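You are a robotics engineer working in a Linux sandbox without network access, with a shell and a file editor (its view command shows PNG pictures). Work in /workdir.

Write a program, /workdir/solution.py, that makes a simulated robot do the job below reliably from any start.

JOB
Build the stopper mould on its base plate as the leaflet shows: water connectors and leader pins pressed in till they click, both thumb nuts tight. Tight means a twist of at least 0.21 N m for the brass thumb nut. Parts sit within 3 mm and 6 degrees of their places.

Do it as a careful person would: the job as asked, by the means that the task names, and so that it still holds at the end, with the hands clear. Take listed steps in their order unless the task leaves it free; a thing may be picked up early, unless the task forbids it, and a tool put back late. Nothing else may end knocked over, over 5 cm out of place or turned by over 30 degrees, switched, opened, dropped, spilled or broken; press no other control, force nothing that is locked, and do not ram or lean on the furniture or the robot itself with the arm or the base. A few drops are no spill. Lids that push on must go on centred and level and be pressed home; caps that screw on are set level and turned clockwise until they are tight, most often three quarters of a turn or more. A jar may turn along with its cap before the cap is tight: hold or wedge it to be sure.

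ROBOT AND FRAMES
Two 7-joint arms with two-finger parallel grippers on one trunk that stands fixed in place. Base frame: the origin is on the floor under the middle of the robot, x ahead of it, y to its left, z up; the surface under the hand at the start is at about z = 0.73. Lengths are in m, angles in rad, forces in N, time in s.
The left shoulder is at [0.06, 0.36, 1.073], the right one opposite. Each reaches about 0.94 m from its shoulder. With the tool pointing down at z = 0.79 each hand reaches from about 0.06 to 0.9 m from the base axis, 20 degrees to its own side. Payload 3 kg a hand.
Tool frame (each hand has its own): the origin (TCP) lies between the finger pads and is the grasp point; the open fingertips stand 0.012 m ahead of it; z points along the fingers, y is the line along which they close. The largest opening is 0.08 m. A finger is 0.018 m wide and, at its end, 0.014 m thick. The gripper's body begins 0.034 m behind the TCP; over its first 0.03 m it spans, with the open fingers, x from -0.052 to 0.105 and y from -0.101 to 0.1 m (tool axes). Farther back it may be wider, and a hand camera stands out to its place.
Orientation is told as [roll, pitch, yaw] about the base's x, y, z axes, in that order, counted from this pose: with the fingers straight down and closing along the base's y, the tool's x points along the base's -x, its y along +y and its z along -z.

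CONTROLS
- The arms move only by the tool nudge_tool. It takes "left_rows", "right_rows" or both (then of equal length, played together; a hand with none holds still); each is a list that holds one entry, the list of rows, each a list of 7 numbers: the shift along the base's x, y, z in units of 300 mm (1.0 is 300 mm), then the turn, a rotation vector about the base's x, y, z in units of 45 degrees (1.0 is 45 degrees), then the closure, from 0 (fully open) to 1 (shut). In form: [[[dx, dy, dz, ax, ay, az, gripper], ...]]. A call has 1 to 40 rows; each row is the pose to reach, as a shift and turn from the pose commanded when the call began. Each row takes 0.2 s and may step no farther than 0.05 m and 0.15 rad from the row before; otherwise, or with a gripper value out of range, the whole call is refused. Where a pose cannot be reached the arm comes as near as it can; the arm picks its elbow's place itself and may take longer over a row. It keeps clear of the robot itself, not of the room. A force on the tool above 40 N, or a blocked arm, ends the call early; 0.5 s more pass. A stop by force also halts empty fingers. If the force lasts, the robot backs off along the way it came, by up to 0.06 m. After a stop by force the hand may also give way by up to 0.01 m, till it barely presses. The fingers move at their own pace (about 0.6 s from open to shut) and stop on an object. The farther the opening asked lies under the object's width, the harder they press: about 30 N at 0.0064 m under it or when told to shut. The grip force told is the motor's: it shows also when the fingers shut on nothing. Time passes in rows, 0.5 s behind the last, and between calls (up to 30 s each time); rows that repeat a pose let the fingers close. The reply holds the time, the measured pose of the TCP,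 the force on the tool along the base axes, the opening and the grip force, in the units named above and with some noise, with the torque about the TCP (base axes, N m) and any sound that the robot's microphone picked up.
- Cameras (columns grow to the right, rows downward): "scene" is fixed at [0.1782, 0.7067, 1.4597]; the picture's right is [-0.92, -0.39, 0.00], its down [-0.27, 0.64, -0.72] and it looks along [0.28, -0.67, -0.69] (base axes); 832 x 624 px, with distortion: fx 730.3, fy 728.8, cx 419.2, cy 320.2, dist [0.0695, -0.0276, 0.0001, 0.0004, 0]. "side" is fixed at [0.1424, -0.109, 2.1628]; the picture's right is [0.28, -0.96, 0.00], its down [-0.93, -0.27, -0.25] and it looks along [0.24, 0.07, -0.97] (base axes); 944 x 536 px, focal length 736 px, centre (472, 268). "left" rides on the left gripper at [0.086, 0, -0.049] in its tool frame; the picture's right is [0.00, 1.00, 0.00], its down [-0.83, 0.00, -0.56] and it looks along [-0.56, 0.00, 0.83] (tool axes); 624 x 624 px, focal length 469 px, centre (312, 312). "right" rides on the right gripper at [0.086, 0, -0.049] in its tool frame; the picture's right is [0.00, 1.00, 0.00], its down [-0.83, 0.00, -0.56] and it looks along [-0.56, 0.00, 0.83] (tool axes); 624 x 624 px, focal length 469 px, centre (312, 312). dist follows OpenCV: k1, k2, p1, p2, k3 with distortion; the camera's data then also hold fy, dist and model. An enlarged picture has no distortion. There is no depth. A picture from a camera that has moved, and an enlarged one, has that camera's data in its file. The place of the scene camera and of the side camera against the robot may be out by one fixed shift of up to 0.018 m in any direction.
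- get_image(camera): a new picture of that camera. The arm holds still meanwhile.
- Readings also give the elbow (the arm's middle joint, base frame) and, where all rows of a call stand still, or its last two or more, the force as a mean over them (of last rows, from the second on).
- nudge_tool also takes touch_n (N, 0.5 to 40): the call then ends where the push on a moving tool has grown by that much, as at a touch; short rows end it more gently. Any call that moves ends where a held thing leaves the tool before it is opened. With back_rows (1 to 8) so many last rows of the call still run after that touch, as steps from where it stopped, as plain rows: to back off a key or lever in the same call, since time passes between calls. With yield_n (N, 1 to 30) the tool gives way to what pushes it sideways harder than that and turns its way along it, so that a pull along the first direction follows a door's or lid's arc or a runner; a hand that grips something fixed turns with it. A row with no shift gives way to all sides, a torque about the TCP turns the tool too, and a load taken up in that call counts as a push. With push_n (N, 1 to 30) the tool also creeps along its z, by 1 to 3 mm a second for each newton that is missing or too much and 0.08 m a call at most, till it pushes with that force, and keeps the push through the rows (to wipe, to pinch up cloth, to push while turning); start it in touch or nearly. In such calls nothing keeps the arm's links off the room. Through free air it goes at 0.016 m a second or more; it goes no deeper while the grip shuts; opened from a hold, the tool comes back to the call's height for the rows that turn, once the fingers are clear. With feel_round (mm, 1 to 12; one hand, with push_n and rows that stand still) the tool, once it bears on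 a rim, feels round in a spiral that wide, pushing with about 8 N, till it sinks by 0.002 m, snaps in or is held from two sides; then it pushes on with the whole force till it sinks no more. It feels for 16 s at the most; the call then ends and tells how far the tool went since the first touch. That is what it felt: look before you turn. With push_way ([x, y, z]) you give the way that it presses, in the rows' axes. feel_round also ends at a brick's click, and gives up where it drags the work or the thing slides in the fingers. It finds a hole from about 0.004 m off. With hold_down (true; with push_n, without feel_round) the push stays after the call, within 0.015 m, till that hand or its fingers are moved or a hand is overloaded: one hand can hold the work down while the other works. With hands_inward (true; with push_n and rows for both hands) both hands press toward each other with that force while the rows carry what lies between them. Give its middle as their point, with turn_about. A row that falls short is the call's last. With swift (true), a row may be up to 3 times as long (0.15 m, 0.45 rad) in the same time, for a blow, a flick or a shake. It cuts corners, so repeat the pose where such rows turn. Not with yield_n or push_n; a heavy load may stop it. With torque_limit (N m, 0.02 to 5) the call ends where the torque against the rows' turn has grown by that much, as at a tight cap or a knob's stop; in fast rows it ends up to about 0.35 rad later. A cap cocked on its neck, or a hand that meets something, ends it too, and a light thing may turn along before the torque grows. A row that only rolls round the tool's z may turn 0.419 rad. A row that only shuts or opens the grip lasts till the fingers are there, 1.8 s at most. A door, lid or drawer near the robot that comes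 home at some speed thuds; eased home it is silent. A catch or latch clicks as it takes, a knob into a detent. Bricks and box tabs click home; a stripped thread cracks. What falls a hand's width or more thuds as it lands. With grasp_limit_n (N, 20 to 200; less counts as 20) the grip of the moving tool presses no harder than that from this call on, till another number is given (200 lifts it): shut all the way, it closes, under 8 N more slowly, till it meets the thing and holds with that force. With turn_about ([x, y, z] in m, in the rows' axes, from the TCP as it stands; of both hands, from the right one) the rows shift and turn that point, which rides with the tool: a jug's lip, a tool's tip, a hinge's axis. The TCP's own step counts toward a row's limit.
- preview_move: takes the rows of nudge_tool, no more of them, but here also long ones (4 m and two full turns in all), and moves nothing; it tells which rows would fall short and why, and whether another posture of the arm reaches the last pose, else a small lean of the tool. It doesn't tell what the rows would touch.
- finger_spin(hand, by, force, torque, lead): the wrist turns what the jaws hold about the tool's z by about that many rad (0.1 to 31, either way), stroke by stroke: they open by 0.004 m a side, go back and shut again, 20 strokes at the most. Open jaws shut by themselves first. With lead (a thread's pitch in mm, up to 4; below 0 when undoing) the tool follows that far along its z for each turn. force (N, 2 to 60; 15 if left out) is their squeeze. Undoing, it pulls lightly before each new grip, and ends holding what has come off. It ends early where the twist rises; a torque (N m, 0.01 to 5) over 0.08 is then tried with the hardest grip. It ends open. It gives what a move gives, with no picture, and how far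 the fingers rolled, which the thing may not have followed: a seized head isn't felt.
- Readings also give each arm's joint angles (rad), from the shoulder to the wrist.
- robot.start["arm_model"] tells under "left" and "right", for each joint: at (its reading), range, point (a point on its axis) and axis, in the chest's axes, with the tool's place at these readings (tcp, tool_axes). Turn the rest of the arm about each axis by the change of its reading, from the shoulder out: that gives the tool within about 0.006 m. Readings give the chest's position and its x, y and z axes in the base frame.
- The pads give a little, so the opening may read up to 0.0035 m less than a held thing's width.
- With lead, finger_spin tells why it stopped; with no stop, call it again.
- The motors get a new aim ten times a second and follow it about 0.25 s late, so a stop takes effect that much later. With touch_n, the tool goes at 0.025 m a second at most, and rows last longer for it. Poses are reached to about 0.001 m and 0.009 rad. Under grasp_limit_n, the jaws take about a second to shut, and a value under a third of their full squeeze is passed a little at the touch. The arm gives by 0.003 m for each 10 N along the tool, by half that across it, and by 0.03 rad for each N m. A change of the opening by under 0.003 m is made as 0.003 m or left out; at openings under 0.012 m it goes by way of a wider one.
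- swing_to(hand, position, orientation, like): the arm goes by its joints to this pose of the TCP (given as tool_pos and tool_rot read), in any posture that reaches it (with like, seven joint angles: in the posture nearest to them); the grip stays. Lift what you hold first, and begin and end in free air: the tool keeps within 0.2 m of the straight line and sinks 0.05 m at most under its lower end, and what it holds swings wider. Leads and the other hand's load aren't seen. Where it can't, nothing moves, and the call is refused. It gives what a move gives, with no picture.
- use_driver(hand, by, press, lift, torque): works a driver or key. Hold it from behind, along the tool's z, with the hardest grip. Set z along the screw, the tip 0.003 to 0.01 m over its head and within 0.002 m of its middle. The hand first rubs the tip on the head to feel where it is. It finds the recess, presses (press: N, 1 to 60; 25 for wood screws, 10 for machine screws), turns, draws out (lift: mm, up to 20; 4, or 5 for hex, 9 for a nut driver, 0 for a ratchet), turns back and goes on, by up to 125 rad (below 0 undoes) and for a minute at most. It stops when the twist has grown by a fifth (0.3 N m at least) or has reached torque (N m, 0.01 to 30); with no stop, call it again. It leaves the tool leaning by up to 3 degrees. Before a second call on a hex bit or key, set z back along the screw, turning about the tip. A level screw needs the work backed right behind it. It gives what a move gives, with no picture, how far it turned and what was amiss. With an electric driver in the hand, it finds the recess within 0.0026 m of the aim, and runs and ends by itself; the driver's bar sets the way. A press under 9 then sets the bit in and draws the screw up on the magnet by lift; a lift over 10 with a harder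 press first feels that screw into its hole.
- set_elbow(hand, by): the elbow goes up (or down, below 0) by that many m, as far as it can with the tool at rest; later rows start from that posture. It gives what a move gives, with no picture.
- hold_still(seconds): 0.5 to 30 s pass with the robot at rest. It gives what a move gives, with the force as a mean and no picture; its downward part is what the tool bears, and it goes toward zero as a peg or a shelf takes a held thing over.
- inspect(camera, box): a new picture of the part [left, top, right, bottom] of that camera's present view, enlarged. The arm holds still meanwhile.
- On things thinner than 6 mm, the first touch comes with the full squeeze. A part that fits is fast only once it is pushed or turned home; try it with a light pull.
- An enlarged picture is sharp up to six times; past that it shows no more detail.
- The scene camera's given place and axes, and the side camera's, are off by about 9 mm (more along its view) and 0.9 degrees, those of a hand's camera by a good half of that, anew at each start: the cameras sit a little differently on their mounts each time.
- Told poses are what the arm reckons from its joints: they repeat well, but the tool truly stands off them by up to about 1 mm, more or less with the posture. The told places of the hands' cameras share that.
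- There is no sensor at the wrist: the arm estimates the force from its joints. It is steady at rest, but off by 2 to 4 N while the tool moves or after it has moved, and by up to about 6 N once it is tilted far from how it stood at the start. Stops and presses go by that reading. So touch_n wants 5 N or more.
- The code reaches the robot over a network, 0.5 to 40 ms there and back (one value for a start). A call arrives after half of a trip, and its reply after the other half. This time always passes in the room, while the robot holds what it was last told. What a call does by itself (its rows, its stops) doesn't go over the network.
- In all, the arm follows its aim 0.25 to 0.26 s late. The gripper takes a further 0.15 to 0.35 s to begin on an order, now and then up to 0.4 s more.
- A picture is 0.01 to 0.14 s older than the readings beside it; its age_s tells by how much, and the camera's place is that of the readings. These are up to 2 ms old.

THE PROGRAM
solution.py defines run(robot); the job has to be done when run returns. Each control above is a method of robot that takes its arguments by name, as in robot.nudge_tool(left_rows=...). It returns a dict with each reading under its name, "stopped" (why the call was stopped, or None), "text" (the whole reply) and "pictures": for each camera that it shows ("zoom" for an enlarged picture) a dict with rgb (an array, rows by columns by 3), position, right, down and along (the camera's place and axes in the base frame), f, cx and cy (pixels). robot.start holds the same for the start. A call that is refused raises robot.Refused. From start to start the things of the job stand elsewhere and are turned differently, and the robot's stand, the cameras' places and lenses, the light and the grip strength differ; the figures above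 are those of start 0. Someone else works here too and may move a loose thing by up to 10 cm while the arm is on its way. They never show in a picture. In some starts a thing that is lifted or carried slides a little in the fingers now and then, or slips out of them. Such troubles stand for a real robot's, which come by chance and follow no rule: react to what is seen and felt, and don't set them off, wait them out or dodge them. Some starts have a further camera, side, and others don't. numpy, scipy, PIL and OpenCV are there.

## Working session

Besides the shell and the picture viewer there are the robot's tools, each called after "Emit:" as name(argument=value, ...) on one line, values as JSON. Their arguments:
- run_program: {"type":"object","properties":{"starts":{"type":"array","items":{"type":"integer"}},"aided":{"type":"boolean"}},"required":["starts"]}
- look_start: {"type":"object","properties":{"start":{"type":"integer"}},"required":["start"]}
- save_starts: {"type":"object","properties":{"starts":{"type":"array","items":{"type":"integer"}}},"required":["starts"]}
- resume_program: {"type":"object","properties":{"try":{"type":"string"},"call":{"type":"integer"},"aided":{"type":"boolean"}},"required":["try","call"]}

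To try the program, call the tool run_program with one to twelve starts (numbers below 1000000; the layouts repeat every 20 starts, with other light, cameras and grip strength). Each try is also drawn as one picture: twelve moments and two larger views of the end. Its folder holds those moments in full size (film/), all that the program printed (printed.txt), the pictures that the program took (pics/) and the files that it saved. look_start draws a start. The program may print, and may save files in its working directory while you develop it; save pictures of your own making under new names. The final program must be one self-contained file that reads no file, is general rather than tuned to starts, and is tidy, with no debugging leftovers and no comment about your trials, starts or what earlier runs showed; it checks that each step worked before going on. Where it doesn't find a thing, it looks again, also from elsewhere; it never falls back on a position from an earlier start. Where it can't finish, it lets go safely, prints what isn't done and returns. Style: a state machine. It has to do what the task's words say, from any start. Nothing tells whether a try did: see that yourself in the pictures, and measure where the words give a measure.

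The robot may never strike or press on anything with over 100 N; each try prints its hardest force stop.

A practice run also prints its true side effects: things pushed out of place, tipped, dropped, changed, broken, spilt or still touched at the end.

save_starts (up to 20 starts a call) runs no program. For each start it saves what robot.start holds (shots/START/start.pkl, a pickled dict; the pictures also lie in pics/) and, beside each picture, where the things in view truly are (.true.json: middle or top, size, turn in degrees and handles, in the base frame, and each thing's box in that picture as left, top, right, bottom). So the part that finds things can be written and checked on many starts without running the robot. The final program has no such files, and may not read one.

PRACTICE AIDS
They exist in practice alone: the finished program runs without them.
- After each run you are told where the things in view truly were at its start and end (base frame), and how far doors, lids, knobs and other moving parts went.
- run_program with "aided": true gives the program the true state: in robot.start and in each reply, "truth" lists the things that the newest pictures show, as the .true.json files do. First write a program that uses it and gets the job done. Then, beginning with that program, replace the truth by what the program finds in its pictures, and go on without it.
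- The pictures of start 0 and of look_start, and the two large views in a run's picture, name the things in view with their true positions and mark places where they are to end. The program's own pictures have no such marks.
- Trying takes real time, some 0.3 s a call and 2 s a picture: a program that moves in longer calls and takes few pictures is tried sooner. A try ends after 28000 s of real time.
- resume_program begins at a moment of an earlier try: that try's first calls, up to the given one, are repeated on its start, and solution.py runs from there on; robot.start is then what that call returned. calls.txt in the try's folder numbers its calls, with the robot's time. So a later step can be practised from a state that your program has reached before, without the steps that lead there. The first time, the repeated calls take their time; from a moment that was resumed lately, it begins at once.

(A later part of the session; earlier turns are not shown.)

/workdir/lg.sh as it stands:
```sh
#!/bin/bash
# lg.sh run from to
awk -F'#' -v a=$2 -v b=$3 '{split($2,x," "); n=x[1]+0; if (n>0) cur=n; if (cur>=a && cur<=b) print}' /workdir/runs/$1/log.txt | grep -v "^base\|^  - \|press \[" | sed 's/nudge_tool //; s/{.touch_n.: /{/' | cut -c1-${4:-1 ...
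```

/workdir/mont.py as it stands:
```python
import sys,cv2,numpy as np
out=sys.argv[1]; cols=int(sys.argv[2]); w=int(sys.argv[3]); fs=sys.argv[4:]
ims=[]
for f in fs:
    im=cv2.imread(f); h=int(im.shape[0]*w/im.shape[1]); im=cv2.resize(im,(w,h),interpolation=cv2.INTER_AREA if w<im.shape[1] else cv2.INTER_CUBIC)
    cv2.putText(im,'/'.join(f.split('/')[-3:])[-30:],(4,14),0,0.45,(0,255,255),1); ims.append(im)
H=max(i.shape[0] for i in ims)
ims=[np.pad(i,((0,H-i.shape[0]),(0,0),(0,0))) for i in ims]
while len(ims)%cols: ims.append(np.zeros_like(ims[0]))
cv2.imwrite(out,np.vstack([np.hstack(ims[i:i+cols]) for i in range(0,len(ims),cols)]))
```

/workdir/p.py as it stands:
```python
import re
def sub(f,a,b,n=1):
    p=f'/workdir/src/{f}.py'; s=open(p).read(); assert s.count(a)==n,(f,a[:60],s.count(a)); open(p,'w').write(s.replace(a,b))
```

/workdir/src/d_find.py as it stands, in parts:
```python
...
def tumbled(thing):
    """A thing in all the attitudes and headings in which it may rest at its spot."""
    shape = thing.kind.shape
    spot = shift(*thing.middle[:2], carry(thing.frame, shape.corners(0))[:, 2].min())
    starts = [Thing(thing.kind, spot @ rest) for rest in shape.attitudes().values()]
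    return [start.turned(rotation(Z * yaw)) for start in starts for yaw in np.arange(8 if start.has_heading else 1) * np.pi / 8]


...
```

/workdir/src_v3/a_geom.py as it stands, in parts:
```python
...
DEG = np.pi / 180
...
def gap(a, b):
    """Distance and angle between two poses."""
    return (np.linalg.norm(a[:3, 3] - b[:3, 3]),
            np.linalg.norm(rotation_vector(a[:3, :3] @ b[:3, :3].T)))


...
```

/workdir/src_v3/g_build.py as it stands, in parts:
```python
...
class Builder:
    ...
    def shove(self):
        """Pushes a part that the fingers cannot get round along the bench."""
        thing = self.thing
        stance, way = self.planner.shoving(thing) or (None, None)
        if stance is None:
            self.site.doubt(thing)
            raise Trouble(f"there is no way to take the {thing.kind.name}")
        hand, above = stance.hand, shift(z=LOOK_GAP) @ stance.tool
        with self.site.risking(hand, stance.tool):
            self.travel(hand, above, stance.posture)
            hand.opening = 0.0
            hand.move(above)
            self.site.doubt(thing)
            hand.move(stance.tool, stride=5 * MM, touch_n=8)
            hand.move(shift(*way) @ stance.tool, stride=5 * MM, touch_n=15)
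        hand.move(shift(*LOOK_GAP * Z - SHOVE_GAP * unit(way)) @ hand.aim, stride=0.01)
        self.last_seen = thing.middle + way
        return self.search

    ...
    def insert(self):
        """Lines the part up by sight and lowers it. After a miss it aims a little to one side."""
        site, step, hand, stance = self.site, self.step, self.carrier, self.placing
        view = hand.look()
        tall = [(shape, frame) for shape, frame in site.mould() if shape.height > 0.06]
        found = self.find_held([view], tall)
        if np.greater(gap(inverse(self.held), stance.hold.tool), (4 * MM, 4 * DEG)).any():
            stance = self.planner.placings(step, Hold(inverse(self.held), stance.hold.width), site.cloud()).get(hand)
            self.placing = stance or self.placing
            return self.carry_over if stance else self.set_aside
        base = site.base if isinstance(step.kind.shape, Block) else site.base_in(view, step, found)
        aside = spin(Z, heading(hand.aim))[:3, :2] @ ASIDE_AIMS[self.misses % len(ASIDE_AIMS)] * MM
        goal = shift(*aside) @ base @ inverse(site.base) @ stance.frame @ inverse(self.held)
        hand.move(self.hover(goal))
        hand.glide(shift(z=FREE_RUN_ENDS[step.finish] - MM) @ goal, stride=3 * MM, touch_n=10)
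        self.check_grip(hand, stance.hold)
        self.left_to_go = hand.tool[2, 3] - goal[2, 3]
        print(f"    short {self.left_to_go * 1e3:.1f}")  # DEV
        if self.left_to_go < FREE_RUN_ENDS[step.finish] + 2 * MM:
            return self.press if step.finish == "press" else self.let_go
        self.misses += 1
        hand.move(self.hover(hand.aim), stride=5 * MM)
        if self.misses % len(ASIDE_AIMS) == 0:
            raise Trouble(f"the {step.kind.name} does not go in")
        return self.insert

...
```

```bash
cd /workdir; R=runs/028_start31; python3 mont.py v/m1.png 3 520 $R/dev_0563_take.jpg $R/dev_0571_held.jpg $R/dev_0579_check.jpg $R/dev_0582_check.jpg $R/dev_0584_check.jpg $R/dev_0597_take.jpg; sed -n '567,576p' $R/calls.txt; grep -h "held: near" runs/02[678]_*/log.txt | awk '{gsub(/\[|\]/," "); if ($6>$4+0.1) print}' | cut -c1-100
```

```text
567 982.6 s nudge_tool
568 984.4 s nudge_tool
569 986.6 s swing_to
570 992.9 s nudge_tool
571 992.9 s get_image
572 995.8 s nudge_tool
573 996.6 s swing_to
574 1000.6 s nudge_tool
575 1001.7 s nudge_tool
576 1002.6 s nudge_tool
    #227 held: near 0.58 far 0.68  4.3  4.48  shift   1.15 -0.24 -0.69  turn 0.3
    #326 held: near 0.19 far 0.83  7.19 0.86  shift   0.38 -0.03 -0.43  turn 0.4
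    #121 held: near 0.49 far 0.69  2.7  1.55  shift   0.98 -0.77 -0.66  turn 0.9
    #319 held: near 0.64 far 0.76  0.58 0.26  shift  0.95 0.26 0.42  turn 0.5
    #369 held: near 0.44 far 0.61  9.91 1.09  shift  0.5  0.03 0.33  turn 0.3
    #214 held: near 0.39 far 0.71  5.76 0.83  shift   0.82 -0.76  0.58  turn 0.5
    #218 held: near 0.62 far 0.75  0.66 0.32  shift   0.47 -0.22  1.1   turn 0.5
    #415 held: near 0.50 far 0.79  2.37 0.2   shift   1.54  0.58 -0.27  turn 1.3
    #612 held: near 0.30 far 0.70  13.77  4.38  shift  -1.32  0.22  0.98  turn 0.4
    #594 held: near 0.45 far 0.76  3.48 1.23  shift  -0.37  0.37 -0.6   turn 0.6
    #571 held: near 0.14 far 0.79  6.48 0.23  shift   0.29 -0.11  0.66  turn 0.0
    #463 held: near 0.48 far 0.81  4.4  0.95  shift   0.1   0.33 -0.99  turn 0.5
    #1150 held: near 0.38 far 0.50  7.27 3.67  shift  -1.09  0.47  0.93  turn 0.7
```

View /workdir/v/m1.png

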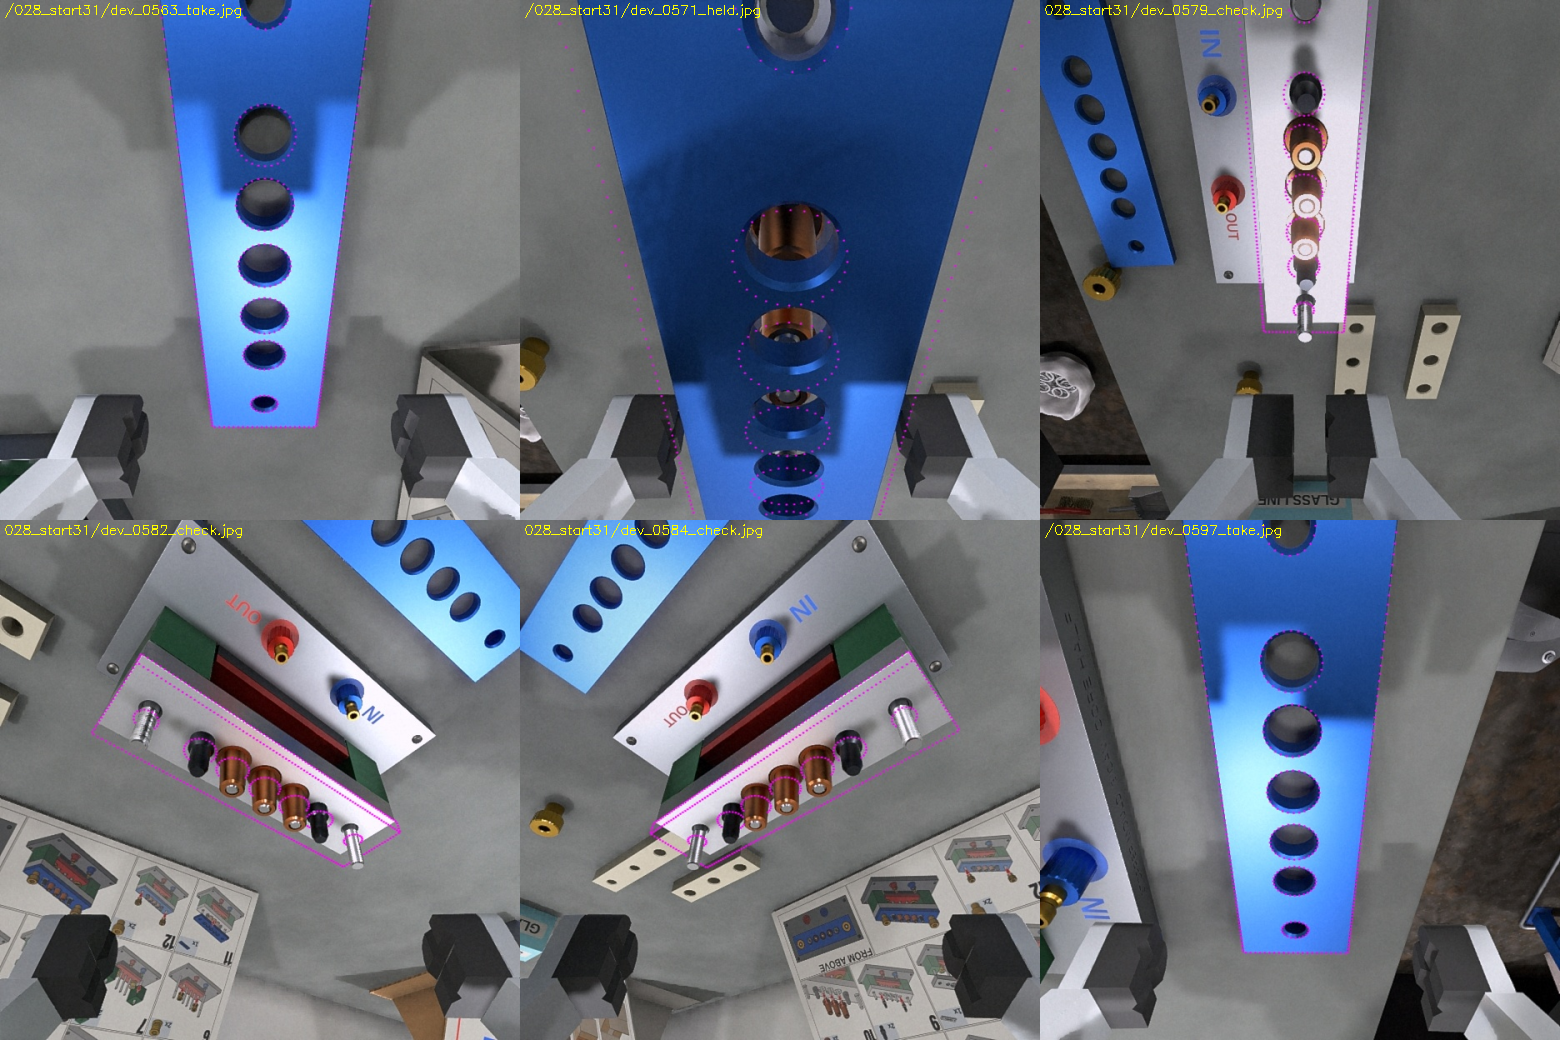

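```bash
cd /workdir; cat > /tmp/pp.py <<'E'
exec(open('p.py').read())
sub('g_build','''            self.placing = stance or self.placing
            return self.carry_over if stance else self.set_aside
''','''            if stance is None:
                return self.set_aside
            self.placing = stance
            if gap(stance.tool, hand.aim)[1] > 15 * DEG:
                return self.carry_over
''')
E
python3 /tmp/pp.py; cat stress.py; echo ----; cat stress_pins.py; echo ----; cat build.py; ls runs | tail -40 | tr '\n' ' '; df -h /workdir | tail -1
```

```text
_take, _dropped = Builder.take, set()
def take(self):
    nxt = _take(self)
    key = len(self.site.built)
    rng = np.random.default_rng([key, int(abs(self.site.base[0, 3]) * 1e7) % 10007])
    if nxt != self.choose and key not in _dropped and rng.random() < DROP:
        _dropped.add(key)
        hand = self.carrier
        h = rng.choice([0.0, 0.05, 0.1, 0.15, 0.16])
        way = unit((self.site.base[:3, 3] - hand.aim[:3, 3]) * [1, 1, 0]) * rng.uniform(0, 0.06) * (h > 0.12)
        if h:
            hand.move(shift(z=h) @ hand.aim)
            hand.move(shift(*way) @ hand.aim)
        hand.grip(hand.width + 0.012)
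        raise Trouble(f"DROP {self.thing.kind.name} from {h + 0.03:.2f} at {hand.tool[:2, 3] * 1e3}")
    return nxt
Builder.take = take
DROP = 0.5
----


_take, _dropped = Builder.take, set()
def take(self):
    nxt = _take(self)
    key = len(self.site.built)
    rng = np.random.default_rng([key, SEED, int(abs(self.site.base[0, 3]) * 1e7) % 10007])
    if nxt != self.choose and key not in _dropped and key in KEYS:
        _dropped.add(key)
        hand = self.carrier
        h = rng.choice([0.0, 0.05, 0.1, 0.13, 0.13])
        way = (self.site.base[:3, 3] - hand.aim[:3, 3]) * [1, 1, 0] * rng.uniform(0, 0.8) * (h > 0.12)
        if h:
            hand.move(shift(z=h) @ hand.aim)
            hand.move(shift(*way) @ hand.aim)
        hand.grip(hand.width + 0.012)
        raise Trouble(f"DROP {self.thing.kind.name} from {h + 0.03:.2f} at {hand.tool[:2, 3] * 1e3}")
    return nxt
Builder.take = take
KEYS, SEED = (3, 4, 5), 1
----
"""build.py final | dev [stop=N] [resume=runs/X/state_NNNN_name.pkl] [extra=file]"""
import sys,base64,os,re
mode=sys.argv[1]; o=dict(a.split('=') for a in sys.argv[2:])
src=''.join(open(f'/workdir/src/{f}.py').read() for f in ('a_geom','kin','b_shapes','c_vision','d_find','e_hand','f_plan','g_build'))
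if mode=='final':
    src=''.join(l for l in src.splitlines(True) if not l.rstrip().endswith('# DEV'))
else:
    src+=open('/workdir/src/z_dev.py').read()+f"\nSTOP_AT={o.get('stop')}\n"
    if 'resume' in o:
        m=re.search(r'state_(\d+)_(\w+)\.pkl',o['resume'])
        src+=f"RESUME=({base64.b64encode(open(o['resume'],'rb').read())!r},{int(m[1])},{o.get('state',m[2])!r},{os.path.abspath(os.path.dirname(o['resume']))!r})\n"
    else: src+="RESUME=None\n"
    if 'extra' in o: src+=open(o['extra']).read()
open('/workdir/solution.py','w').write(src); compile(src,'solution.py','exec'); print(len(src.splitlines()),'lines')
019_start14 019_start16 019_start18 019_start2 020_start16 021_start3 021_start5 021_start7 022_start7 023_start3 024_start3 025_start5 026_start21 026_start23 026_start25 026_start26 026_start27 026_start28 026_start30 026_start34 026_start36 026_start39 027_start21 027_start23 027_start25 027_start26 027_start28 027_start29 027_start36 027_start39 028_start20 028_start22 028_start24 028_start31 028_start32 028_start33 028_start35 028_start37 028_start38 028_start45 /dev/vda        252G  9.5G   72G  12% /
```

```bash
cd /workdir
python3 build.py dev
```

```text
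2466 lines
```

Emit:
run_program(starts=[40,41,42,43,44,46,47,48,49,50])

```text
start 40: the program ran to its end; ended at 1865 s after 882 calls; force stops 1, the hardest at 40 N; side effects: none; picture: runs/029_start40/film.png
truly, at the start (base frame, m): black ejector plate middle [0.411, 0.214, 0.737], turned -102.0 degrees; red retainer plate middle [0.511, 0.266, 0.735], turned -90.0 degrees; silver core plate middle [0.603, 0.326, 0.739], turned 97.0 degrees; blue clamp plate middle [0.7, 0.269, 0.735], turned -94.0 degrees; ejector pin middle [0.69, -0.167, 0.779], turned -90.0 degrees; copper core middle [0.482, -0.194, 0.747], turned -138.0 degrees; ejector pin middle [0.69, -0.212, 0.779], turned -90.0 degrees; copper core middle [0.769, -0.179, 0.747], turned -7.0 degrees; ejector pin middle [0.69, -0.257, 0.779], turned -90.0 degrees; copper core middle [0.542, -0.253, 0.747], turned 136.0 degrees; yellow return spring middle [0.417, -0.396, 0.742], turned 70.0 degrees; green riser block middle [0.468, 0.401, 0.755], turned 135.0 degrees; yellow return spring middle [0.392, -0.17, 0.742], turned 40.0 degrees; green riser block middle [0.434, 0.104, 0.755], turned 79.0 degrees; black leader pin middle [0.678, 0.073, 0.738], turned 95.0 degrees; brass thumb nut middle [0.642, -0.406, 0.744], turned -106.0 degrees
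truly, at the end (base frame, m): black ejector plate middle [0.56, 0.01, 0.753], turned -90.0 degrees; red retainer plate middle [0.56, 0.01, 0.765], turned -90.0 degrees; silver core plate middle [0.561, 0.01, 0.805], turned 90.0 degrees; blue clamp plate middle [0.56, 0.01, 0.819], turned 90.0 degrees; ejector pin middle [0.56, 0.01, 0.798], turned -71.0 degrees; copper core middle [0.56, 0.036, 0.825], turned -113.0 degrees; ejector pin middle [0.56, -0.016, 0.798], turned -14.0 degrees; copper core middle [0.56, -0.016, 0.825], turned 23.0 degrees; ejector pin middle [0.56, 0.036, 0.798], turned -50.0 degrees; copper core middle [0.56, 0.01, 0.825], turned 159.0 degrees; yellow return spring middle [0.56, -0.04, 0.783], turned 100.0 degrees; green riser block middle [0.56, -0.076, 0.771], turned 90.0 degrees; yellow return spring middle [0.56, 0.06, 0.783], turned 72.0 degrees; green riser block middle [0.56, 0.096, 0.771], turned 90.0 degrees; black leader pin middle [0.56, -0.04, 0.822], turned 29.0 degrees; brass thumb nut middle [0.56, -0.076, 0.838], turned 144.0 degrees
#177 set_aside: the right hand was held up (stopped in row 4 (right hand): the held thing left the tool; the commanded pose is now the measured one)
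#308 carry_over: the right arm's swing was cut short (stopped (right hand): the held thing left the tool; the commanded pose is now the measured one)
#507 carry_over: the left hand was held up (stopped in row 3 (left hand): the held thing left the tool; the commanded pose is now the measured one)
#882 The mould is built.

start 41: the program ran to its end; ended at 1836 s after 722 calls; force stops 0; side effects: none; picture: runs/029_start41/film.png
truly, at the start (base frame, m): black ejector plate middle [0.255, 0.207, 0.737], turned 71.0 degrees; red retainer plate middle [0.354, 0.262, 0.735], turned -91.0 degrees; silver core plate middle [0.46, 0.313, 0.739], turned -106.0 degrees; blue clamp plate middle [0.58, 0.425, 0.735], turned 86.0 degrees; ejector pin middle [0.54, -0.117, 0.779], turned -90.0 degrees; copper core middle [0.231, -0.339, 0.747], turned 76.0 degrees; ejector pin middle [0.54, -0.162, 0.779], turned -90.0 degrees; copper core middle [0.304, -0.227, 0.747], turned -152.0 degrees; ejector pin middle [0.54, -0.207, 0.779], turned -90.0 degrees; copper core middle [0.346, -0.145, 0.747], turned 137.0 degrees; yellow return spring middle [0.559, 0.166, 0.742], turned -134.0 degrees; green riser block middle [0.423, 0.503, 0.755], turned -124.0 degrees; yellow return spring middle [0.59, -0.115, 0.742], turned 113.0 degrees; green riser block middle [0.309, 0.467, 0.755], turned 119.0 degrees; black leader pin middle [0.388, -0.232, 0.738], turned 117.0 degrees; brass thumb nut middle [0.252, -0.144, 0.744], turned 103.0 degrees
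truly, at the end (base frame, m): black ejector plate middle [0.41, 0.06, 0.753], turned 90.0 degrees; red retainer plate middle [0.41, 0.06, 0.765], turned -90.0 degrees; silver core plate middle [0.41, 0.06, 0.805], turned -90.0 degrees; blue clamp plate middle [0.41, 0.06, 0.819], turned 90.0 degrees; ejector pin middle [0.41, 0.06, 0.798], turned -70.0 degrees; copper core middle [0.41, 0.034, 0.825], turned -1.0 degrees; ejector pin middle [0.41, 0.086, 0.798], turned -49.0 degrees; copper core middle [0.41, 0.087, 0.825], turned -114.0 degrees; ejector pin middle [0.41, 0.034, 0.798], turned -72.0 degrees; copper core middle [0.41, 0.06, 0.825], turned -172.0 degrees; yellow return spring middle [0.41, 0.01, 0.783], turned 164.0 degrees; green riser block middle [0.41, 0.146, 0.771], turned 90.0 degrees; yellow return spring middle [0.41, 0.11, 0.783], turned -177.0 degrees; green riser block middle [0.41, -0.026, 0.771], turned 90.0 degrees; black leader pin middle [0.41, 0.11, 0.821], turned 110.0 degrees; brass thumb nut middle [0.41, -0.026, 0.838], turned 108.0 degrees
#77 the right arm could not swing (it found no way there; nothing moved)
#152 the right arm could not swing (it found no way there; nothing moved)
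#211 take: the left arm could not swing (it found no way there; nothing moved)
#370 take: the left hand was held up (stopped in row 6 (left hand): the held thing left the tool; the commanded pose is now the measured one)
#711 screw: the thumb nut does not come tight
#722 The mould is built.

start 42: the program ran to its end; ended at 1875 s after 855 calls; force stops 0; side effects: none; picture: runs/029_start42/film.png
truly, at the start (base frame, m): black ejector plate middle [0.405, 0.227, 0.737], turned -92.0 degrees; red retainer plate middle [0.399, 0.031, 0.735], turned -105.0 degrees; silver core plate middle [0.591, 0.253, 0.739], turned -94.0 degrees; blue clamp plate middle [0.772, 0.328, 0.735], turned 155.0 degrees; ejector pin middle [0.69, -0.167, 0.779], turned -90.0 degrees; copper core middle [0.696, -0.048, 0.747], turned -28.0 degrees; ejector pin middle [0.69, -0.212, 0.779], turned -90.0 degrees; copper core middle [0.765, -0.354, 0.747], turned -56.0 degrees; ejector pin middle [0.69, -0.257, 0.779], turned -90.0 degrees; copper core middle [0.423, -0.414, 0.747], turned 133.0 degrees; yellow return spring middle [0.517, -0.185, 0.742], turned 25.0 degrees; green riser block middle [0.511, 0.433, 0.755], turned 168.0 degrees; yellow return spring middle [0.468, -0.072, 0.742], turned -123.0 degrees; green riser block middle [0.509, 0.268, 0.755], turned 86.0 degrees; black leader pin middle [0.548, -0.359, 0.738], turned -11.0 degrees; brass thumb nut middle [0.641, -0.354, 0.744], turned 50.0 degrees
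truly, at the end (base frame, m): black ejector plate middle [0.56, 0.01, 0.753], turned -90.0 degrees; red retainer plate middle [0.56, 0.01, 0.765], turned -90.0 degrees; silver core plate middle [0.56, 0.01, 0.805], turned -90.0 degrees; blue clamp plate middle [0.56, 0.01, 0.819], turned 90.0 degrees; ejector pin middle [0.56, 0.01, 0.798], turned -70.0 degrees; copper core middle [0.56, 0.036, 0.825], turned 22.0 degrees; ejector pin middle [0.56, 0.036, 0.798], turned -49.0 degrees; copper core middle [0.56, 0.01, 0.825], turned -7.0 degrees; ejector pin middle [0.56, -0.016, 0.798], turned -50.0 degrees; copper core middle [0.56, -0.016, 0.825], turned -138.0 degrees; yellow return spring middle [0.56, 0.06, 0.783], turned 55.0 degrees; green riser block middle [0.56, -0.076, 0.771], turned 90.0 degrees; yellow return spring middle [0.56, -0.04, 0.783], turned -33.0 degrees; green riser block middle [0.56, 0.096, 0.771], turned 90.0 degrees; black leader pin middle [0.56, 0.06, 0.822], turned -67.0 degrees; brass thumb nut middle [0.56, 0.096, 0.838], turned 50.0 degrees
#168 carry_over: the right hand does not hold the blue connector as it should
#178 check: the blue connector sits 6 mm too high
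#649 carry_over: the right arm's swing was cut short (stopped (right hand): the held thing left the tool; the commanded pose is now the measured one)
#855 The mould is built.

start 43: the program ran to its end; ended at 1390 s after 596 calls; force stops 0; side effects: none; picture: runs/029_start43/film.png
truly, at the start (base frame, m): black ejector plate middle [0.384, 0.329, 0.737], turned -92.0 degrees; red retainer plate middle [0.481, 0.297, 0.735], turned 105.0 degrees; silver core plate middle [0.576, 0.347, 0.739], turned -86.0 degrees; blue clamp plate middle [0.736, 0.406, 0.735], turned -93.0 degrees; ejector pin middle [0.64, -0.117, 0.779], turned -90.0 degrees; copper core middle [0.402, -0.049, 0.747], turned -162.0 degrees; ejector pin middle [0.64, -0.162, 0.779], turned -90.0 degrees; copper core middle [0.678, -0.232, 0.747], turned 46.0 degrees; ejector pin middle [0.64, -0.207, 0.779], turned -90.0 degrees; copper core middle [0.413, -0.124, 0.747], turned -166.0 degrees; yellow return spring middle [0.617, 0.165, 0.742], turned 94.0 degrees; green riser block middle [0.445, 0.456, 0.755], turned -108.0 degrees; yellow return spring middle [0.379, 0.004, 0.742], turned -170.0 degrees; green riser block middle [0.374, 0.127, 0.755], turned 6.0 degrees; black leader pin middle [0.362, -0.342, 0.738], turned -175.0 degrees; brass thumb nut middle [0.662, 0.065, 0.744], turned -167.0 degrees
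truly, at the end (base frame, m): black ejector plate middle [0.51, 0.06, 0.753], turned -90.0 degrees; red retainer plate middle [0.51, 0.06, 0.765], turned 90.0 degrees; silver core plate middle [0.51, 0.06, 0.805], turned -90.0 degrees; blue clamp plate middle [0.51, 0.06, 0.819], turned -90.0 degrees; ejector pin middle [0.51, 0.06, 0.798], turned -71.0 degrees; copper core middle [0.51, 0.034, 0.825], turned -112.0 degrees; ejector pin middle [0.51, 0.086, 0.798], turned -70.0 degrees; copper core middle [0.51, 0.06, 0.825], turned 136.0 degrees; ejector pin middle [0.51, 0.034, 0.798], turned -70.0 degrees; copper core middle [0.51, 0.086, 0.825], turned -137.0 degrees; yellow return spring middle [0.51, 0.11, 0.783], turned 44.0 degrees; green riser block middle [0.51, -0.026, 0.771], turned -91.0 degrees; yellow return spring middle [0.51, 0.01, 0.783], turned -180.0 degrees; green riser block middle [0.511, 0.146, 0.771], turned -90.0 degrees; black leader pin middle [0.51, 0.01, 0.821], turned 88.0 degrees; brass thumb nut middle [0.51, -0.026, 0.838], turned -131.0 degrees
#122 take: the right hand does not hold the blue connector as it should
#596 The mould is built.

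start 44: the program ran to its end; ended at 1397 s after 608 calls; force stops 0; side effects: none; picture: runs/029_start44/film.png
truly, at the start (base frame, m): black ejector plate middle [0.311, 0.232, 0.737], turned 84.0 degrees; red retainer plate middle [0.41, 0.332, 0.735], turned -90.0 degrees; silver core plate middle [0.495, 0.363, 0.739], turned -87.0 degrees; blue clamp plate middle [0.594, 0.316, 0.735], turned 98.0 degrees; ejector pin middle [0.59, -0.067, 0.779], turned -90.0 degrees; copper core middle [0.451, -0.115, 0.747], turned -13.0 degrees; ejector pin middle [0.59, -0.112, 0.779], turned -90.0 degrees; copper core middle [0.449, -0.059, 0.747], turned -80.0 degrees; ejector pin middle [0.59, -0.157, 0.779], turned -90.0 degrees; copper core middle [0.396, -0.17, 0.747], turned 33.0 degrees; yellow return spring middle [0.285, 0.046, 0.742], turned 127.0 degrees; green riser block middle [0.336, 0.413, 0.755], turned 18.0 degrees; yellow return spring middle [0.29, -0.255, 0.742], turned 107.0 degrees; green riser block middle [0.44, 0.528, 0.755], turned -123.0 degrees; black leader pin middle [0.361, -0.118, 0.738], turned 20.0 degrees; brass thumb nut middle [0.397, -0.267, 0.744], turned -2.0 degrees
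truly, at the end (base frame, m): black ejector plate middle [0.46, 0.11, 0.753], turned 90.0 degrees; red retainer plate middle [0.46, 0.11, 0.765], turned -90.0 degrees; silver core plate middle [0.46, 0.11, 0.805], turned -90.0 degrees; blue clamp plate middle [0.46, 0.11, 0.819], turned 90.0 degrees; ejector pin middle [0.46, 0.136, 0.798], turned -50.0 degrees; copper core middle [0.46, 0.111, 0.825], turned 43.0 degrees; ejector pin middle [0.46, 0.11, 0.798], turned -70.0 degrees; copper core middle [0.46, 0.084, 0.825], turned -50.0 degrees; ejector pin middle [0.46, 0.084, 0.798], turned -71.0 degrees; copper core middle [0.459, 0.137, 0.825], turned 63.0 degrees; yellow return spring middle [0.46, 0.06, 0.783], turned 90.0 degrees; green riser block middle [0.46, 0.024, 0.771], turned -90.0 degrees; yellow return spring middle [0.46, 0.16, 0.783], turned 146.0 degrees; green riser block middle [0.46, 0.196, 0.771], turned -90.0 degrees; black leader pin middle [0.46, 0.16, 0.821], turned -69.0 degrees; brass thumb nut middle [0.46, 0.196, 0.838], turned 26.0 degrees
#608 The mould is built.

start 46: the program ran to its end; ended at 1429 s after 608 calls; force stops 0; side effects: none; picture: runs/029_start46/film.png
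truly, at the start (base frame, m): black ejector plate middle [0.416, 0.281, 0.737], turned -94.0 degrees; red retainer plate middle [0.51, 0.23, 0.735], turned -91.0 degrees; silver core plate middle [0.588, 0.271, 0.739], turned -88.0 degrees; blue clamp plate middle [0.777, 0.353, 0.735], turned 153.0 degrees; ejector pin middle [0.69, -0.167, 0.779], turned -90.0 degrees; copper core middle [0.442, -0.057, 0.747], turned -145.0 degrees; ejector pin middle [0.69, -0.212, 0.779], turned -90.0 degrees; copper core middle [0.649, -0.436, 0.747], turned 158.0 degrees; ejector pin middle [0.69, -0.257, 0.779], turned -90.0 degrees; copper core middle [0.728, 0.024, 0.747], turned -17.0 degrees; yellow return spring middle [0.656, -0.048, 0.742], turned -97.0 degrees; green riser block middle [0.43, 0.059, 0.755], turned -137.0 degrees; yellow return spring middle [0.454, -0.346, 0.742], turned -72.0 degrees; green riser block middle [0.42, 0.416, 0.755], turned -63.0 degrees; black leader pin middle [0.762, -0.247, 0.738], turned 114.0 degrees; brass thumb nut middle [0.456, -0.157, 0.744], turned -47.0 degrees
truly, at the end (base frame, m): black ejector plate middle [0.56, 0.01, 0.753], turned -90.0 degrees; red retainer plate middle [0.56, 0.01, 0.765], turned -90.0 degrees; silver core plate middle [0.56, 0.01, 0.805], turned -90.0 degrees; blue clamp plate middle [0.56, 0.01, 0.819], turned 90.0 degrees; ejector pin middle [0.56, 0.01, 0.798], turned -71.0 degrees; copper core middle [0.56, 0.035, 0.825], turned -67.0 degrees; ejector pin middle [0.56, 0.036, 0.798], turned -50.0 degrees; copper core middle [0.56, 0.009, 0.825], turned -125.0 degrees; ejector pin middle [0.56, -0.016, 0.798], turned 162.0 degrees; copper core middle [0.56, -0.016, 0.825], turned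 -111.0 degrees; yellow return spring middle [0.56, 0.06, 0.783], turned -146.0 degrees; green riser block middle [0.56, 0.096, 0.771], turned -90.0 degrees; yellow return spring middle [0.56, -0.04, 0.783], turned -19.0 degrees; green riser block middle [0.56, -0.076, 0.771], turned -89.0 degrees; black leader pin middle [0.56, -0.041, 0.821], turned 79.0 degrees; brass thumb nut middle [0.56, 0.096, 0.838], turned -36.0 degrees
#241 carry_over: the right hand was held up (stopped in row 5 (right hand): the held thing left the tool; the commanded pose is now the measured one)
#608 The mould is built.

start 47: the program ran to its end; ended at 1468 s after 609 calls; force stops 0; side effects: none; picture: runs/029_start47/film.png
truly, at the start (base frame, m): black ejector plate middle [0.465, 0.219, 0.737], turned -95.0 degrees; red retainer plate middle [0.569, 0.237, 0.735], turned -102.0 degrees; silver core plate middle [0.753, 0.316, 0.739], turned -3.0 degrees; blue clamp plate middle [0.695, 0.471, 0.735], turned 170.0 degrees; ejector pin middle [0.74, -0.167, 0.779], turned -90.0 degrees; copper core middle [0.577, -0.189, 0.747], turned -115.0 degrees; ejector pin middle [0.74, -0.212, 0.779], turned -90.0 degrees; copper core middle [0.454, -0.107, 0.747], turned -48.0 degrees; ejector pin middle [0.74, -0.257, 0.779], turned -90.0 degrees; copper core middle [0.478, -0.263, 0.747], turned 120.0 degrees; yellow return spring middle [0.461, -0.043, 0.742], turned -142.0 degrees; green riser block middle [0.461, 0.342, 0.755], turned 110.0 degrees; yellow return spring middle [0.546, -0.25, 0.742], turned -40.0 degrees; green riser block middle [0.74, 0.016, 0.755], turned 153.0 degrees; black leader pin middle [0.63, -0.43, 0.738], turned 87.0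 degrees; brass thumb nut middle [0.772, -0.382, 0.744], turned -7.0 degrees
truly, at the end (base frame, m): black ejector plate middle [0.61, 0.01, 0.753], turned -90.0 degrees; red retainer plate middle [0.61, 0.01, 0.765], turned -90.0 degrees; silver core plate middle [0.61, 0.01, 0.805], turned -90.0 degrees; blue clamp plate middle [0.61, 0.01, 0.819], turned 90.0 degrees; ejector pin middle [0.61, -0.016, 0.798], turned -91.0 degrees; copper core middle [0.61, 0.01, 0.825], turned -85.0 degrees; ejector pin middle [0.61, 0.036, 0.798], turned -50.0 degrees; copper core middle [0.61, 0.036, 0.825], turned -17.0 degrees; ejector pin middle [0.61, 0.01, 0.798], turned -49.0 degrees; copper core middle [0.61, -0.016, 0.825], turned 139.0 degrees; yellow return spring middle [0.61, 0.06, 0.783], turned -111.0 degrees; green riser block middle [0.61, -0.076, 0.771], turned 89.0 degrees; yellow return spring middle [0.61, -0.04, 0.783], turned -30.0 degrees; green riser block middle [0.609, 0.096, 0.771], turned 90.0 degrees; black leader pin middle [0.61, -0.04, 0.821], turned -78.0 degrees; brass thumb nut middle [0.61, 0.096, 0.838], turned 26.0 degrees
#609 The mould is built.

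start 48: the program ran to its end; ended at 1665 s after 638 calls; force stops 0; side effects: none; picture: runs/029_start48/film.png
truly, at the start (base frame, m): black ejector plate middle [0.312, 0.23, 0.737], turned 92.0 degrees; red retainer plate middle [0.411, 0.298, 0.735], turned -88.0 degrees; silver core plate middle [0.524, 0.328, 0.739], turned -85.0 degrees; blue clamp plate middle [0.616, 0.287, 0.735], turned 88.0 degrees; ejector pin middle [0.59, -0.117, 0.779], turned -90.0 degrees; copper core middle [0.569, 0.101, 0.747], turned -108.0 degrees; ejector pin middle [0.59, -0.162, 0.779], turned -90.0 degrees; copper core middle [0.339, -0.058, 0.747], turned 146.0 degrees; ejector pin middle [0.59, -0.207, 0.779], turned -90.0 degrees; copper core middle [0.384, -0.117, 0.747], turned 123.0 degrees; yellow return spring middle [0.599, 0.023, 0.742], turned 55.0 degrees; green riser block middle [0.324, 0.424, 0.755], turned -157.0 degrees; yellow return spring middle [0.387, -0.212, 0.742], turned -86.0 degrees; green riser block middle [0.417, 0.42, 0.755], turned -170.0 degrees; black leader pin middle [0.452, -0.276, 0.738], turned -81.0 degrees; brass thumb nut middle [0.72, -0.154, 0.744], turned 137.0 degrees
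truly, at the end (base frame, m): black ejector plate middle [0.46, 0.06, 0.753], turned 90.0 degrees; red retainer plate middle [0.46, 0.06, 0.765], turned -90.0 degrees; silver core plate middle [0.46, 0.06, 0.805], turned -90.0 degrees; blue clamp plate middle [0.46, 0.06, 0.819], turned 90.0 degrees; ejector pin middle [0.46, 0.06, 0.798], turned -70.0 degrees; copper core middle [0.46, 0.06, 0.825], turned -178.0 degrees; ejector pin middle [0.46, 0.086, 0.798], turned -62.0 degrees; copper core middle [0.46, 0.034, 0.825], turned 176.0 degrees; ejector pin middle [0.46, 0.034, 0.798], turned -72.0 degrees; copper core middle [0.46, 0.086, 0.825], turned 113.0 degrees; yellow return spring middle [0.46, 0.11, 0.783], turned 25.0 degrees; green riser block middle [0.46, -0.026, 0.771], turned 90.0 degrees; yellow return spring middle [0.46, 0.01, 0.783], turned -56.0 degrees; green riser block middle [0.46, 0.146, 0.771], turned 90.0 degrees; black leader pin middle [0.46, 0.11, 0.821], turned 87.0 degrees; brass thumb nut middle [0.46, 0.146, 0.838], turned 165.0 degrees
#638 The mould is built.

start 49: the program ran to its end; ended at 1483 s after 647 calls; force stops 0; side effects: none; picture: runs/029_start49/film.png
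truly, at the start (base frame, m): black ejector plate middle [0.738, 0.522, 0.737], turned -165.0 degrees; red retainer plate middle [0.443, 0.418, 0.735], turned -123.0 degrees; silver core plate middle [0.595, 0.422, 0.739], turned -89.0 degrees; blue clamp plate middle [0.69, 0.307, 0.735], turned -103.0 degrees; ejector pin middle [0.69, -0.017, 0.779], turned -90.0 degrees; copper core middle [0.438, 0.017, 0.747], turned 91.0 degrees; ejector pin middle [0.69, -0.062, 0.779], turned -90.0 degrees; copper core middle [0.549, -0.252, 0.747], turned 91.0 degrees; ejector pin middle [0.69, -0.107, 0.779], turned -90.0 degrees; copper core middle [0.518, -0.096, 0.747], turned 104.0 degrees; yellow return spring middle [0.661, 0.07, 0.742], turned 124.0 degrees; green riser block middle [0.411, 0.566, 0.755], turned 150.0 degrees; yellow return spring middle [0.387, 0.161, 0.742], turned -7.0 degrees; green riser block middle [0.545, 0.603, 0.755], turned -36.0 degrees; black leader pin middle [0.509, -0.198, 0.738], turned -6.0 degrees; brass thumb nut middle [0.486, -0.151, 0.744], turned -116.0 degrees
truly, at the end (base frame, m): black ejector plate middle [0.56, 0.16, 0.753], turned 90.0 degrees; red retainer plate middle [0.56, 0.16, 0.765], turned 90.0 degrees; silver core plate middle [0.56, 0.16, 0.805], turned -90.0 degrees; blue clamp plate middle [0.56, 0.16, 0.819], turned 90.0 degrees; ejector pin middle [0.56, 0.16, 0.798], turned -89.0 degrees; copper core middle [0.56, 0.186, 0.825], turned 123.0 degrees; ejector pin middle [0.56, 0.134, 0.798], turned -50.0 degrees; copper core middle [0.56, 0.134, 0.825], turned 103.0 degrees; ejector pin middle [0.56, 0.186, 0.798], turned -71.0 degrees; copper core middle [0.56, 0.161, 0.825], turned 134.0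 degrees; yellow return spring middle [0.56, 0.21, 0.783], turned 111.0 degrees; green riser block middle [0.56, 0.074, 0.771], turned 90.0 degrees; yellow return spring middle [0.56, 0.11, 0.783], turned -17.0 degrees; green riser block middle [0.56, 0.246, 0.771], turned -90.0 degrees; black leader pin middle [0.56, 0.11, 0.821], turned -75.0 degrees; brass thumb nut middle [0.56, 0.246, 0.838], turned -86.0 degrees
#552 take: the left hand was held up (stopped in row 7 (left hand): the held thing left the tool; the commanded pose is now the measured one)
#647 The mould is built.

start 50: the program ran to its end; ended at 1573 s after 711 calls; force stops 0; side effects: none; picture: runs/029_start50/film.png
truly, at the start (base frame, m): black ejector plate middle [0.259, 0.19, 0.737], turned -91.0 degrees; red retainer plate middle [0.343, 0.252, 0.735], turned -91.0 degrees; silver core plate middle [0.467, 0.281, 0.739], turned -89.0 degrees; blue clamp plate middle [0.551, 0.283, 0.735], turned -84.0 degrees; ejector pin middle [0.54, -0.167, 0.779], turned -90.0 degrees; copper core middle [0.546, -0.357, 0.747], turned 124.0 degrees; ejector pin middle [0.54, -0.212, 0.779], turned -90.0 degrees; copper core middle [0.242, -0.14, 0.747], turned 53.0 degrees; ejector pin middle [0.54, -0.257, 0.779], turned -90.0 degrees; copper core middle [0.328, -0.205, 0.747], turned -69.0 degrees; yellow return spring middle [0.237, 0.025, 0.742], turned -26.0 degrees; green riser block middle [0.233, 0.301, 0.755], turned -68.0 degrees; yellow return spring middle [0.289, -0.041, 0.742], turned -155.0 degrees; green riser block middle [0.353, 0.383, 0.755], turned -102.0 degrees; black leader pin middle [0.429, -0.228, 0.738], turned 76.0 degrees; brass thumb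 nut middle [0.339, -0.266, 0.744], turned -124.0 degrees
truly, at the end (base frame, m): black ejector plate middle [0.41, 0.01, 0.753], turned -90.0 degrees; red retainer plate middle [0.41, 0.01, 0.765], turned -90.0 degrees; silver core plate middle [0.41, 0.009, 0.805], turned -90.0 degrees; blue clamp plate middle [0.41, 0.01, 0.819], turned -90.0 degrees; ejector pin middle [0.41, 0.01, 0.798], turned -73.0 degrees; copper core middle [0.41, 0.009, 0.825], turned 174.0 degrees; ejector pin middle [0.41, 0.036, 0.798], turned -70.0 degrees; copper core middle [0.41, -0.016, 0.825], turned 83.0 degrees; ejector pin middle [0.41, -0.016, 0.798], turned -49.0 degrees; copper core middle [0.41, 0.036, 0.825], turned -60.0 degrees; yellow return spring middle [0.41, -0.04, 0.783], turned -55.0 degrees; green riser block middle [0.41, -0.076, 0.771], turned -90.0 degrees; yellow return spring middle [0.41, 0.06, 0.783], turned -104.0 degrees; green riser block middle [0.41, 0.095, 0.771], turned -90.0 degrees; black leader pin middle [0.41, -0.041, 0.821], turned -53.0 degrees; brass thumb nut middle [0.41, 0.096, 0.838], turned -115.0 degrees
#193 take: the right hand was held up (stopped in row 13 (right hand): the force on the tool changed by as much as was asked; the commanded pose now lies o
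#366 take: the right arm could not swing (it found no way there; nothing moved)
#711 The mould is built.
```

```bash
cd /workdir; cat > verify.sh <<'E'
#!/bin/bash
# verify.sh batch : clicks and nut stops
for d in runs/$1_*; do echo "$(basename $d) snaps=$(grep -c "heard': 'snap" $d/log.txt) twist=$(grep -i "finger_spin" $d/log.txt | grep -ci "twist") spins=$(grep -c finger_spin $d/log.txt) grip=$(grep -o ' g=[0-9.]*' $d/log.txt | cut -c4- | sort -n | tail -1) heard: $(grep -o "heard': '[a-z ]*" $d/log.txt | cut -c10- | sort | uniq -c | tr -s ' \n' ' ')"; done
E
bash verify.sh 029; bash verify.sh 028; bash lg.sh 029_start41 660 725 260 | tail -48
```

```text
029_start40 snaps=4 twist=2 spins=6 grip=28.7 heard:  4 snap 1 thud 
029_start41 snaps=4 twist=2 spins=17 grip=30.9 heard:  4 snap 
029_start42 snaps=3 twist=2 spins=9 grip=34.7 heard:  3 snap 1 thud 
029_start43 snaps=4 twist=2 spins=7 grip=23.7 heard:  4 snap 
029_start44 snaps=4 twist=2 spins=6 grip=26.8 heard:  4 snap 
029_start46 snaps=4 twist=2 spins=7 grip=45.8 heard:  4 snap 
029_start47 snaps=4 twist=2 spins=8 grip=36.7 heard:  4 snap 
029_start48 snaps=4 twist=2 spins=12 grip=41.9 heard:  4 snap 
029_start49 snaps=4 twist=2 spins=6 grip=31.6 heard:  4 snap 
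029_start50 snaps=4 twist=2 spins=6 grip=28.7 heard:  4 snap 
028_start20 snaps=4 twist=2 spins=6 grip=31.8 heard:  4 snap 1 thud 
028_start22 snaps=4 twist=2 spins=6 grip=32.6 heard:  4 snap 
028_start24 snaps=4 twist=2 spins=9 grip=27.5 heard:  4 snap 
028_start31 snaps=4 twist=2 spins=6 grip=35.7 heard:  4 snap 
028_start32 snaps=4 twist=2 spins=14 grip=24.8 heard:  4 snap 
028_start33 snaps=4 twist=2 spins=6 grip=34.7 heard:  4 snap 
028_start35 snaps=4 twist=2 spins=6 grip=32.7 heard:  4 snap 
028_start37 snaps=2 twist=0 spins=0 grip=37.7 heard:  2 snap 1 thud 
028_start38 snaps=4 twist=2 spins=6 grip=41.8 heard:  4 snap 
028_start45 snaps=4 twist=2 spins=8 grip=26.8 heard:  4 snap 
    #662 t=1192 right {8} z=0.8621 F=[1.4, 1.9, -2.6] w=0.0429 g=0.1  
    #663 t=1256 finger_spin right {'by': 16.0, 'torque': 0.3} z=0.8585 F=[0.1, 1.1, -0.2] w=0.0429 g=0.1  {'fingers rolled': 16.005, 'strokes': 7}
    #664 t=1257 right {8} z=0.8585 F=[0.1, 1.7, -0.6] w=0.0429 g=0.1  
    #665 t=1295 finger_spin right {'by': 10.239223859087561, 'torque': 0.3} z=0.8579 F=[0.7, -0.1, -0.7] w=0.042 g=0.0 the twist at the wrist rose to the torque asked for {'fingers rolled': 6.912, 'strokes': 5}
    #667 check: score 0.87 shift [-0.07 -0.1  -0.03] tilt 0.3 base [-0.2   0.36  0.02]
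== #667 take 19 thumb nut left>left aside=False
    #671 take: score 0.94 edges 0.93 moved [-0.11 -1.65  0.  ] turn 0.0
    #673 t=1309 left {8} z=0.7597 F=[1.1, -0.8, 1.6] w=0.0357 g=0.1  
    #674 t=1310 left {} z=0.7596 F=[0.7, -0.4, 1.2] w=0.0267 g=30.3  
    #675 t=1312 left {20} z=0.7892 F=[0.4, -1.6, -2.1] w=0.0267 g=29.5  
    #680 t=1322 left {8} z=0.892 F=[0.4, -0.6, -0.6] w=0.0267 g=30.1  
    #681 held: near 0.83 far 0.84 [0.83 0.42] shift [-0.24  0.79 -0.19] turn 0.1
    #683 t=1326 left {10} z=0.8637 F=[0.8, -0.9, 0.7] w=0.0267 g=30.0  
    short 10.3
    #684 t=1327 left {} z=0.8639 F=[0.9, -1.0, 1.4] w=0.0357 g=0.1  
    #686 check: score 0.88 shift [-0.04  0.17 10.54] tilt 1.1 base [ 0.3  -0.97 -0.09]
    #688 t=1332 left {8} z=0.8672 F=[0.4, -0.9, 0.6] w=0.0397 g=0.0  
    #689 t=1396 finger_spin left {'by': 16.0, 'torque': 0.3} z=0.8642 F=[1.2, 0.2, 0.2] w=0.0418 g=0.1  {'fingers rolled': 16.005, 'strokes': 7}
    #690 t=1396 left {8} z=0.8629 F=[1.6, 0.1, 0.6] w=0.0418 g=0.1  
    #691 t=1460 finger_spin left {'by': 16.0, 'torque': 0.3} z=0.8598 F=[-0.7, -0.1, -0.2] w=0.0418 g=0.0  {'fingers rolled': 16.005, 'strokes': 7}
    #692 t=1460 left {8} z=0.8597 F=[0.1, -0.5, 0.1] w=0.0418 g=0.1  
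    #693 t=1515 finger_spin left {'by': 14.134196829808271, 'torque': 0.3} z=0.8603 F=[0.8, -1.5, 0.5] w=0.0415 g=0.1  {'fingers rolled': 14.137, 'strokes': 6}
    #694 t=1516 left {8} z=0.8559 F=[0.0, -1.9, 1.4] w=0.0415 g=0.2  
    #695 t=1546 finger_spin left {'by': 5.0, 'torque': 0.3} z=0.8591 F=[0.5, -0.7, 0.3] w=0.0429 g=0.0  {'fingers rolled': 4.992, 'strokes': 3}
    #696 t=1546 left {8} z=0.856 F=[0.9, -0.5, -0.1] w=0.0429 g=0.1  
    #697 t=1569 finger_spin left {'by': 5.0, 'torque': 0.3} z=0.8572 F=[0.5, -1.0, -0.1] w=0.0415 g=0.1  {'fingers rolled': 4.992, 'strokes': 3}
    #698 t=1570 left {8} z=0.8562 F=[0.2, -1.3, -0.9] w=0.0415 g=0.1  
    #699 t=1598 finger_spin left {'by': 5.0, 'torque': 0.3} z=0.8588 F=[-0.4, -1.0, -0.5] w=0.0429 g=0.0  {'fingers rolled': 4.992, 'strokes': 3}
    #700 t=1599 left {8} z=0.8555 F=[0.5, -1.0, -0.3] w=0.0429 g=0.1  
    #701 t=1631 finger_spin left {'by': 5.0, 'torque': 0.3} z=0.8568 F=[0.7, -0.7, 0.5] w=0.0415 g=0.1  {'fingers rolled': 4.992, 'strokes': 4}
    #702 t=1632 left {8} z=0.8562 F=[1.4, 0.8, -0.3] w=0.0415 g=0.0  
    #703 t=1653 finger_spin left {'by': 5.0, 'torque': 0.3} z=0.8582 F=[1.8, -1.2, -0.1] w=0.0429 g=0.0  {'fingers rolled': 4.992, 'strokes': 3}
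    #704 t=1653 left {8} z=0.8562 F=[1.3, -0.4, 0.1] w=0.0429 g=0.0  
    #705 t=1685 finger_spin left {'by': 5.0, 'torque': 0.3} z=0.8573 F=[-0.2, -2.1, -0.8] w=0.0415 g=0.1  {'fingers rolled': 4.992, 'strokes': 3}
    #706 t=1685 left {8} z=0.8564 F=[0.4, -1.8, -0.7] w=0.0415 g=0.0  
    #707 t=1707 finger_spin left {'by': 5.0, 'torque': 0.3} z=0.8586 F=[0.9, -0.3, 1.0] w=0.0429 g=0.0  {'fingers rolled': 4.992, 'strokes': 3}
    #708 t=1708 left {8} z=0.8562 F=[0.6, -1.0, 0.2] w=0.0429 g=0.0  
    #709 t=1737 finger_spin left {'by': 5.0, 'torque': 0.3} z=0.8588 F=[1.0, 0.2, -1.1] w=0.0423 g=0.1  {'fingers rolled': 4.992, 'strokes': 3}
    #710 t=1738 left {8} z=0.8562 F=[0.9, -0.3, -0.2] w=0.0423 g=0.3  
    #711 t=1758 finger_spin left {'by': 5.0, 'torque': 0.3} z=0.8584 F=[1.2, -0.4, -0.1] w=0.0429 g=0.2  {'fingers rolled': 4.992, 'strokes': 3}
screw: the thumb nut does not come tight
    #714 check: score 0.87 shift [-0.02 -0.07  0.47] tilt 0.8 base [-0.06 -0.16  0.3 ]
    #716 t=1765 left {8} z=0.857 F=[-0.3, -1.6, 0.2] w=0.04 g=0.0  
    #717 t=1803 finger_spin left {'by': 5.0, 'torque': 0.3} z=0.859 F=[1.3, -0.9, -1.2] w=0.0423 g=0.1  {'fingers rolled': 4.992, 'strokes': 4}
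    #718 t=1804 left {8} z=0.8562 F=[1.7, -0.8, -0.8] w=0.0423 g=0.0  
    #719 t=1832 finger_spin left {'by': 5.0, 'torque': 0.3} z=0.8574 F=[0.7, 0.5, 0.1] w=0.0426 g=0.0 the twist at the wrist rose to the torque asked for {'fingers rolled': 1.972, 'strokes': 3}
    #721 check: score 0.93 shift [ 0.07 -0.06  0.93] tilt 0.3 base [ 0.29 -0.32 -0.25]
The mould is built.
```

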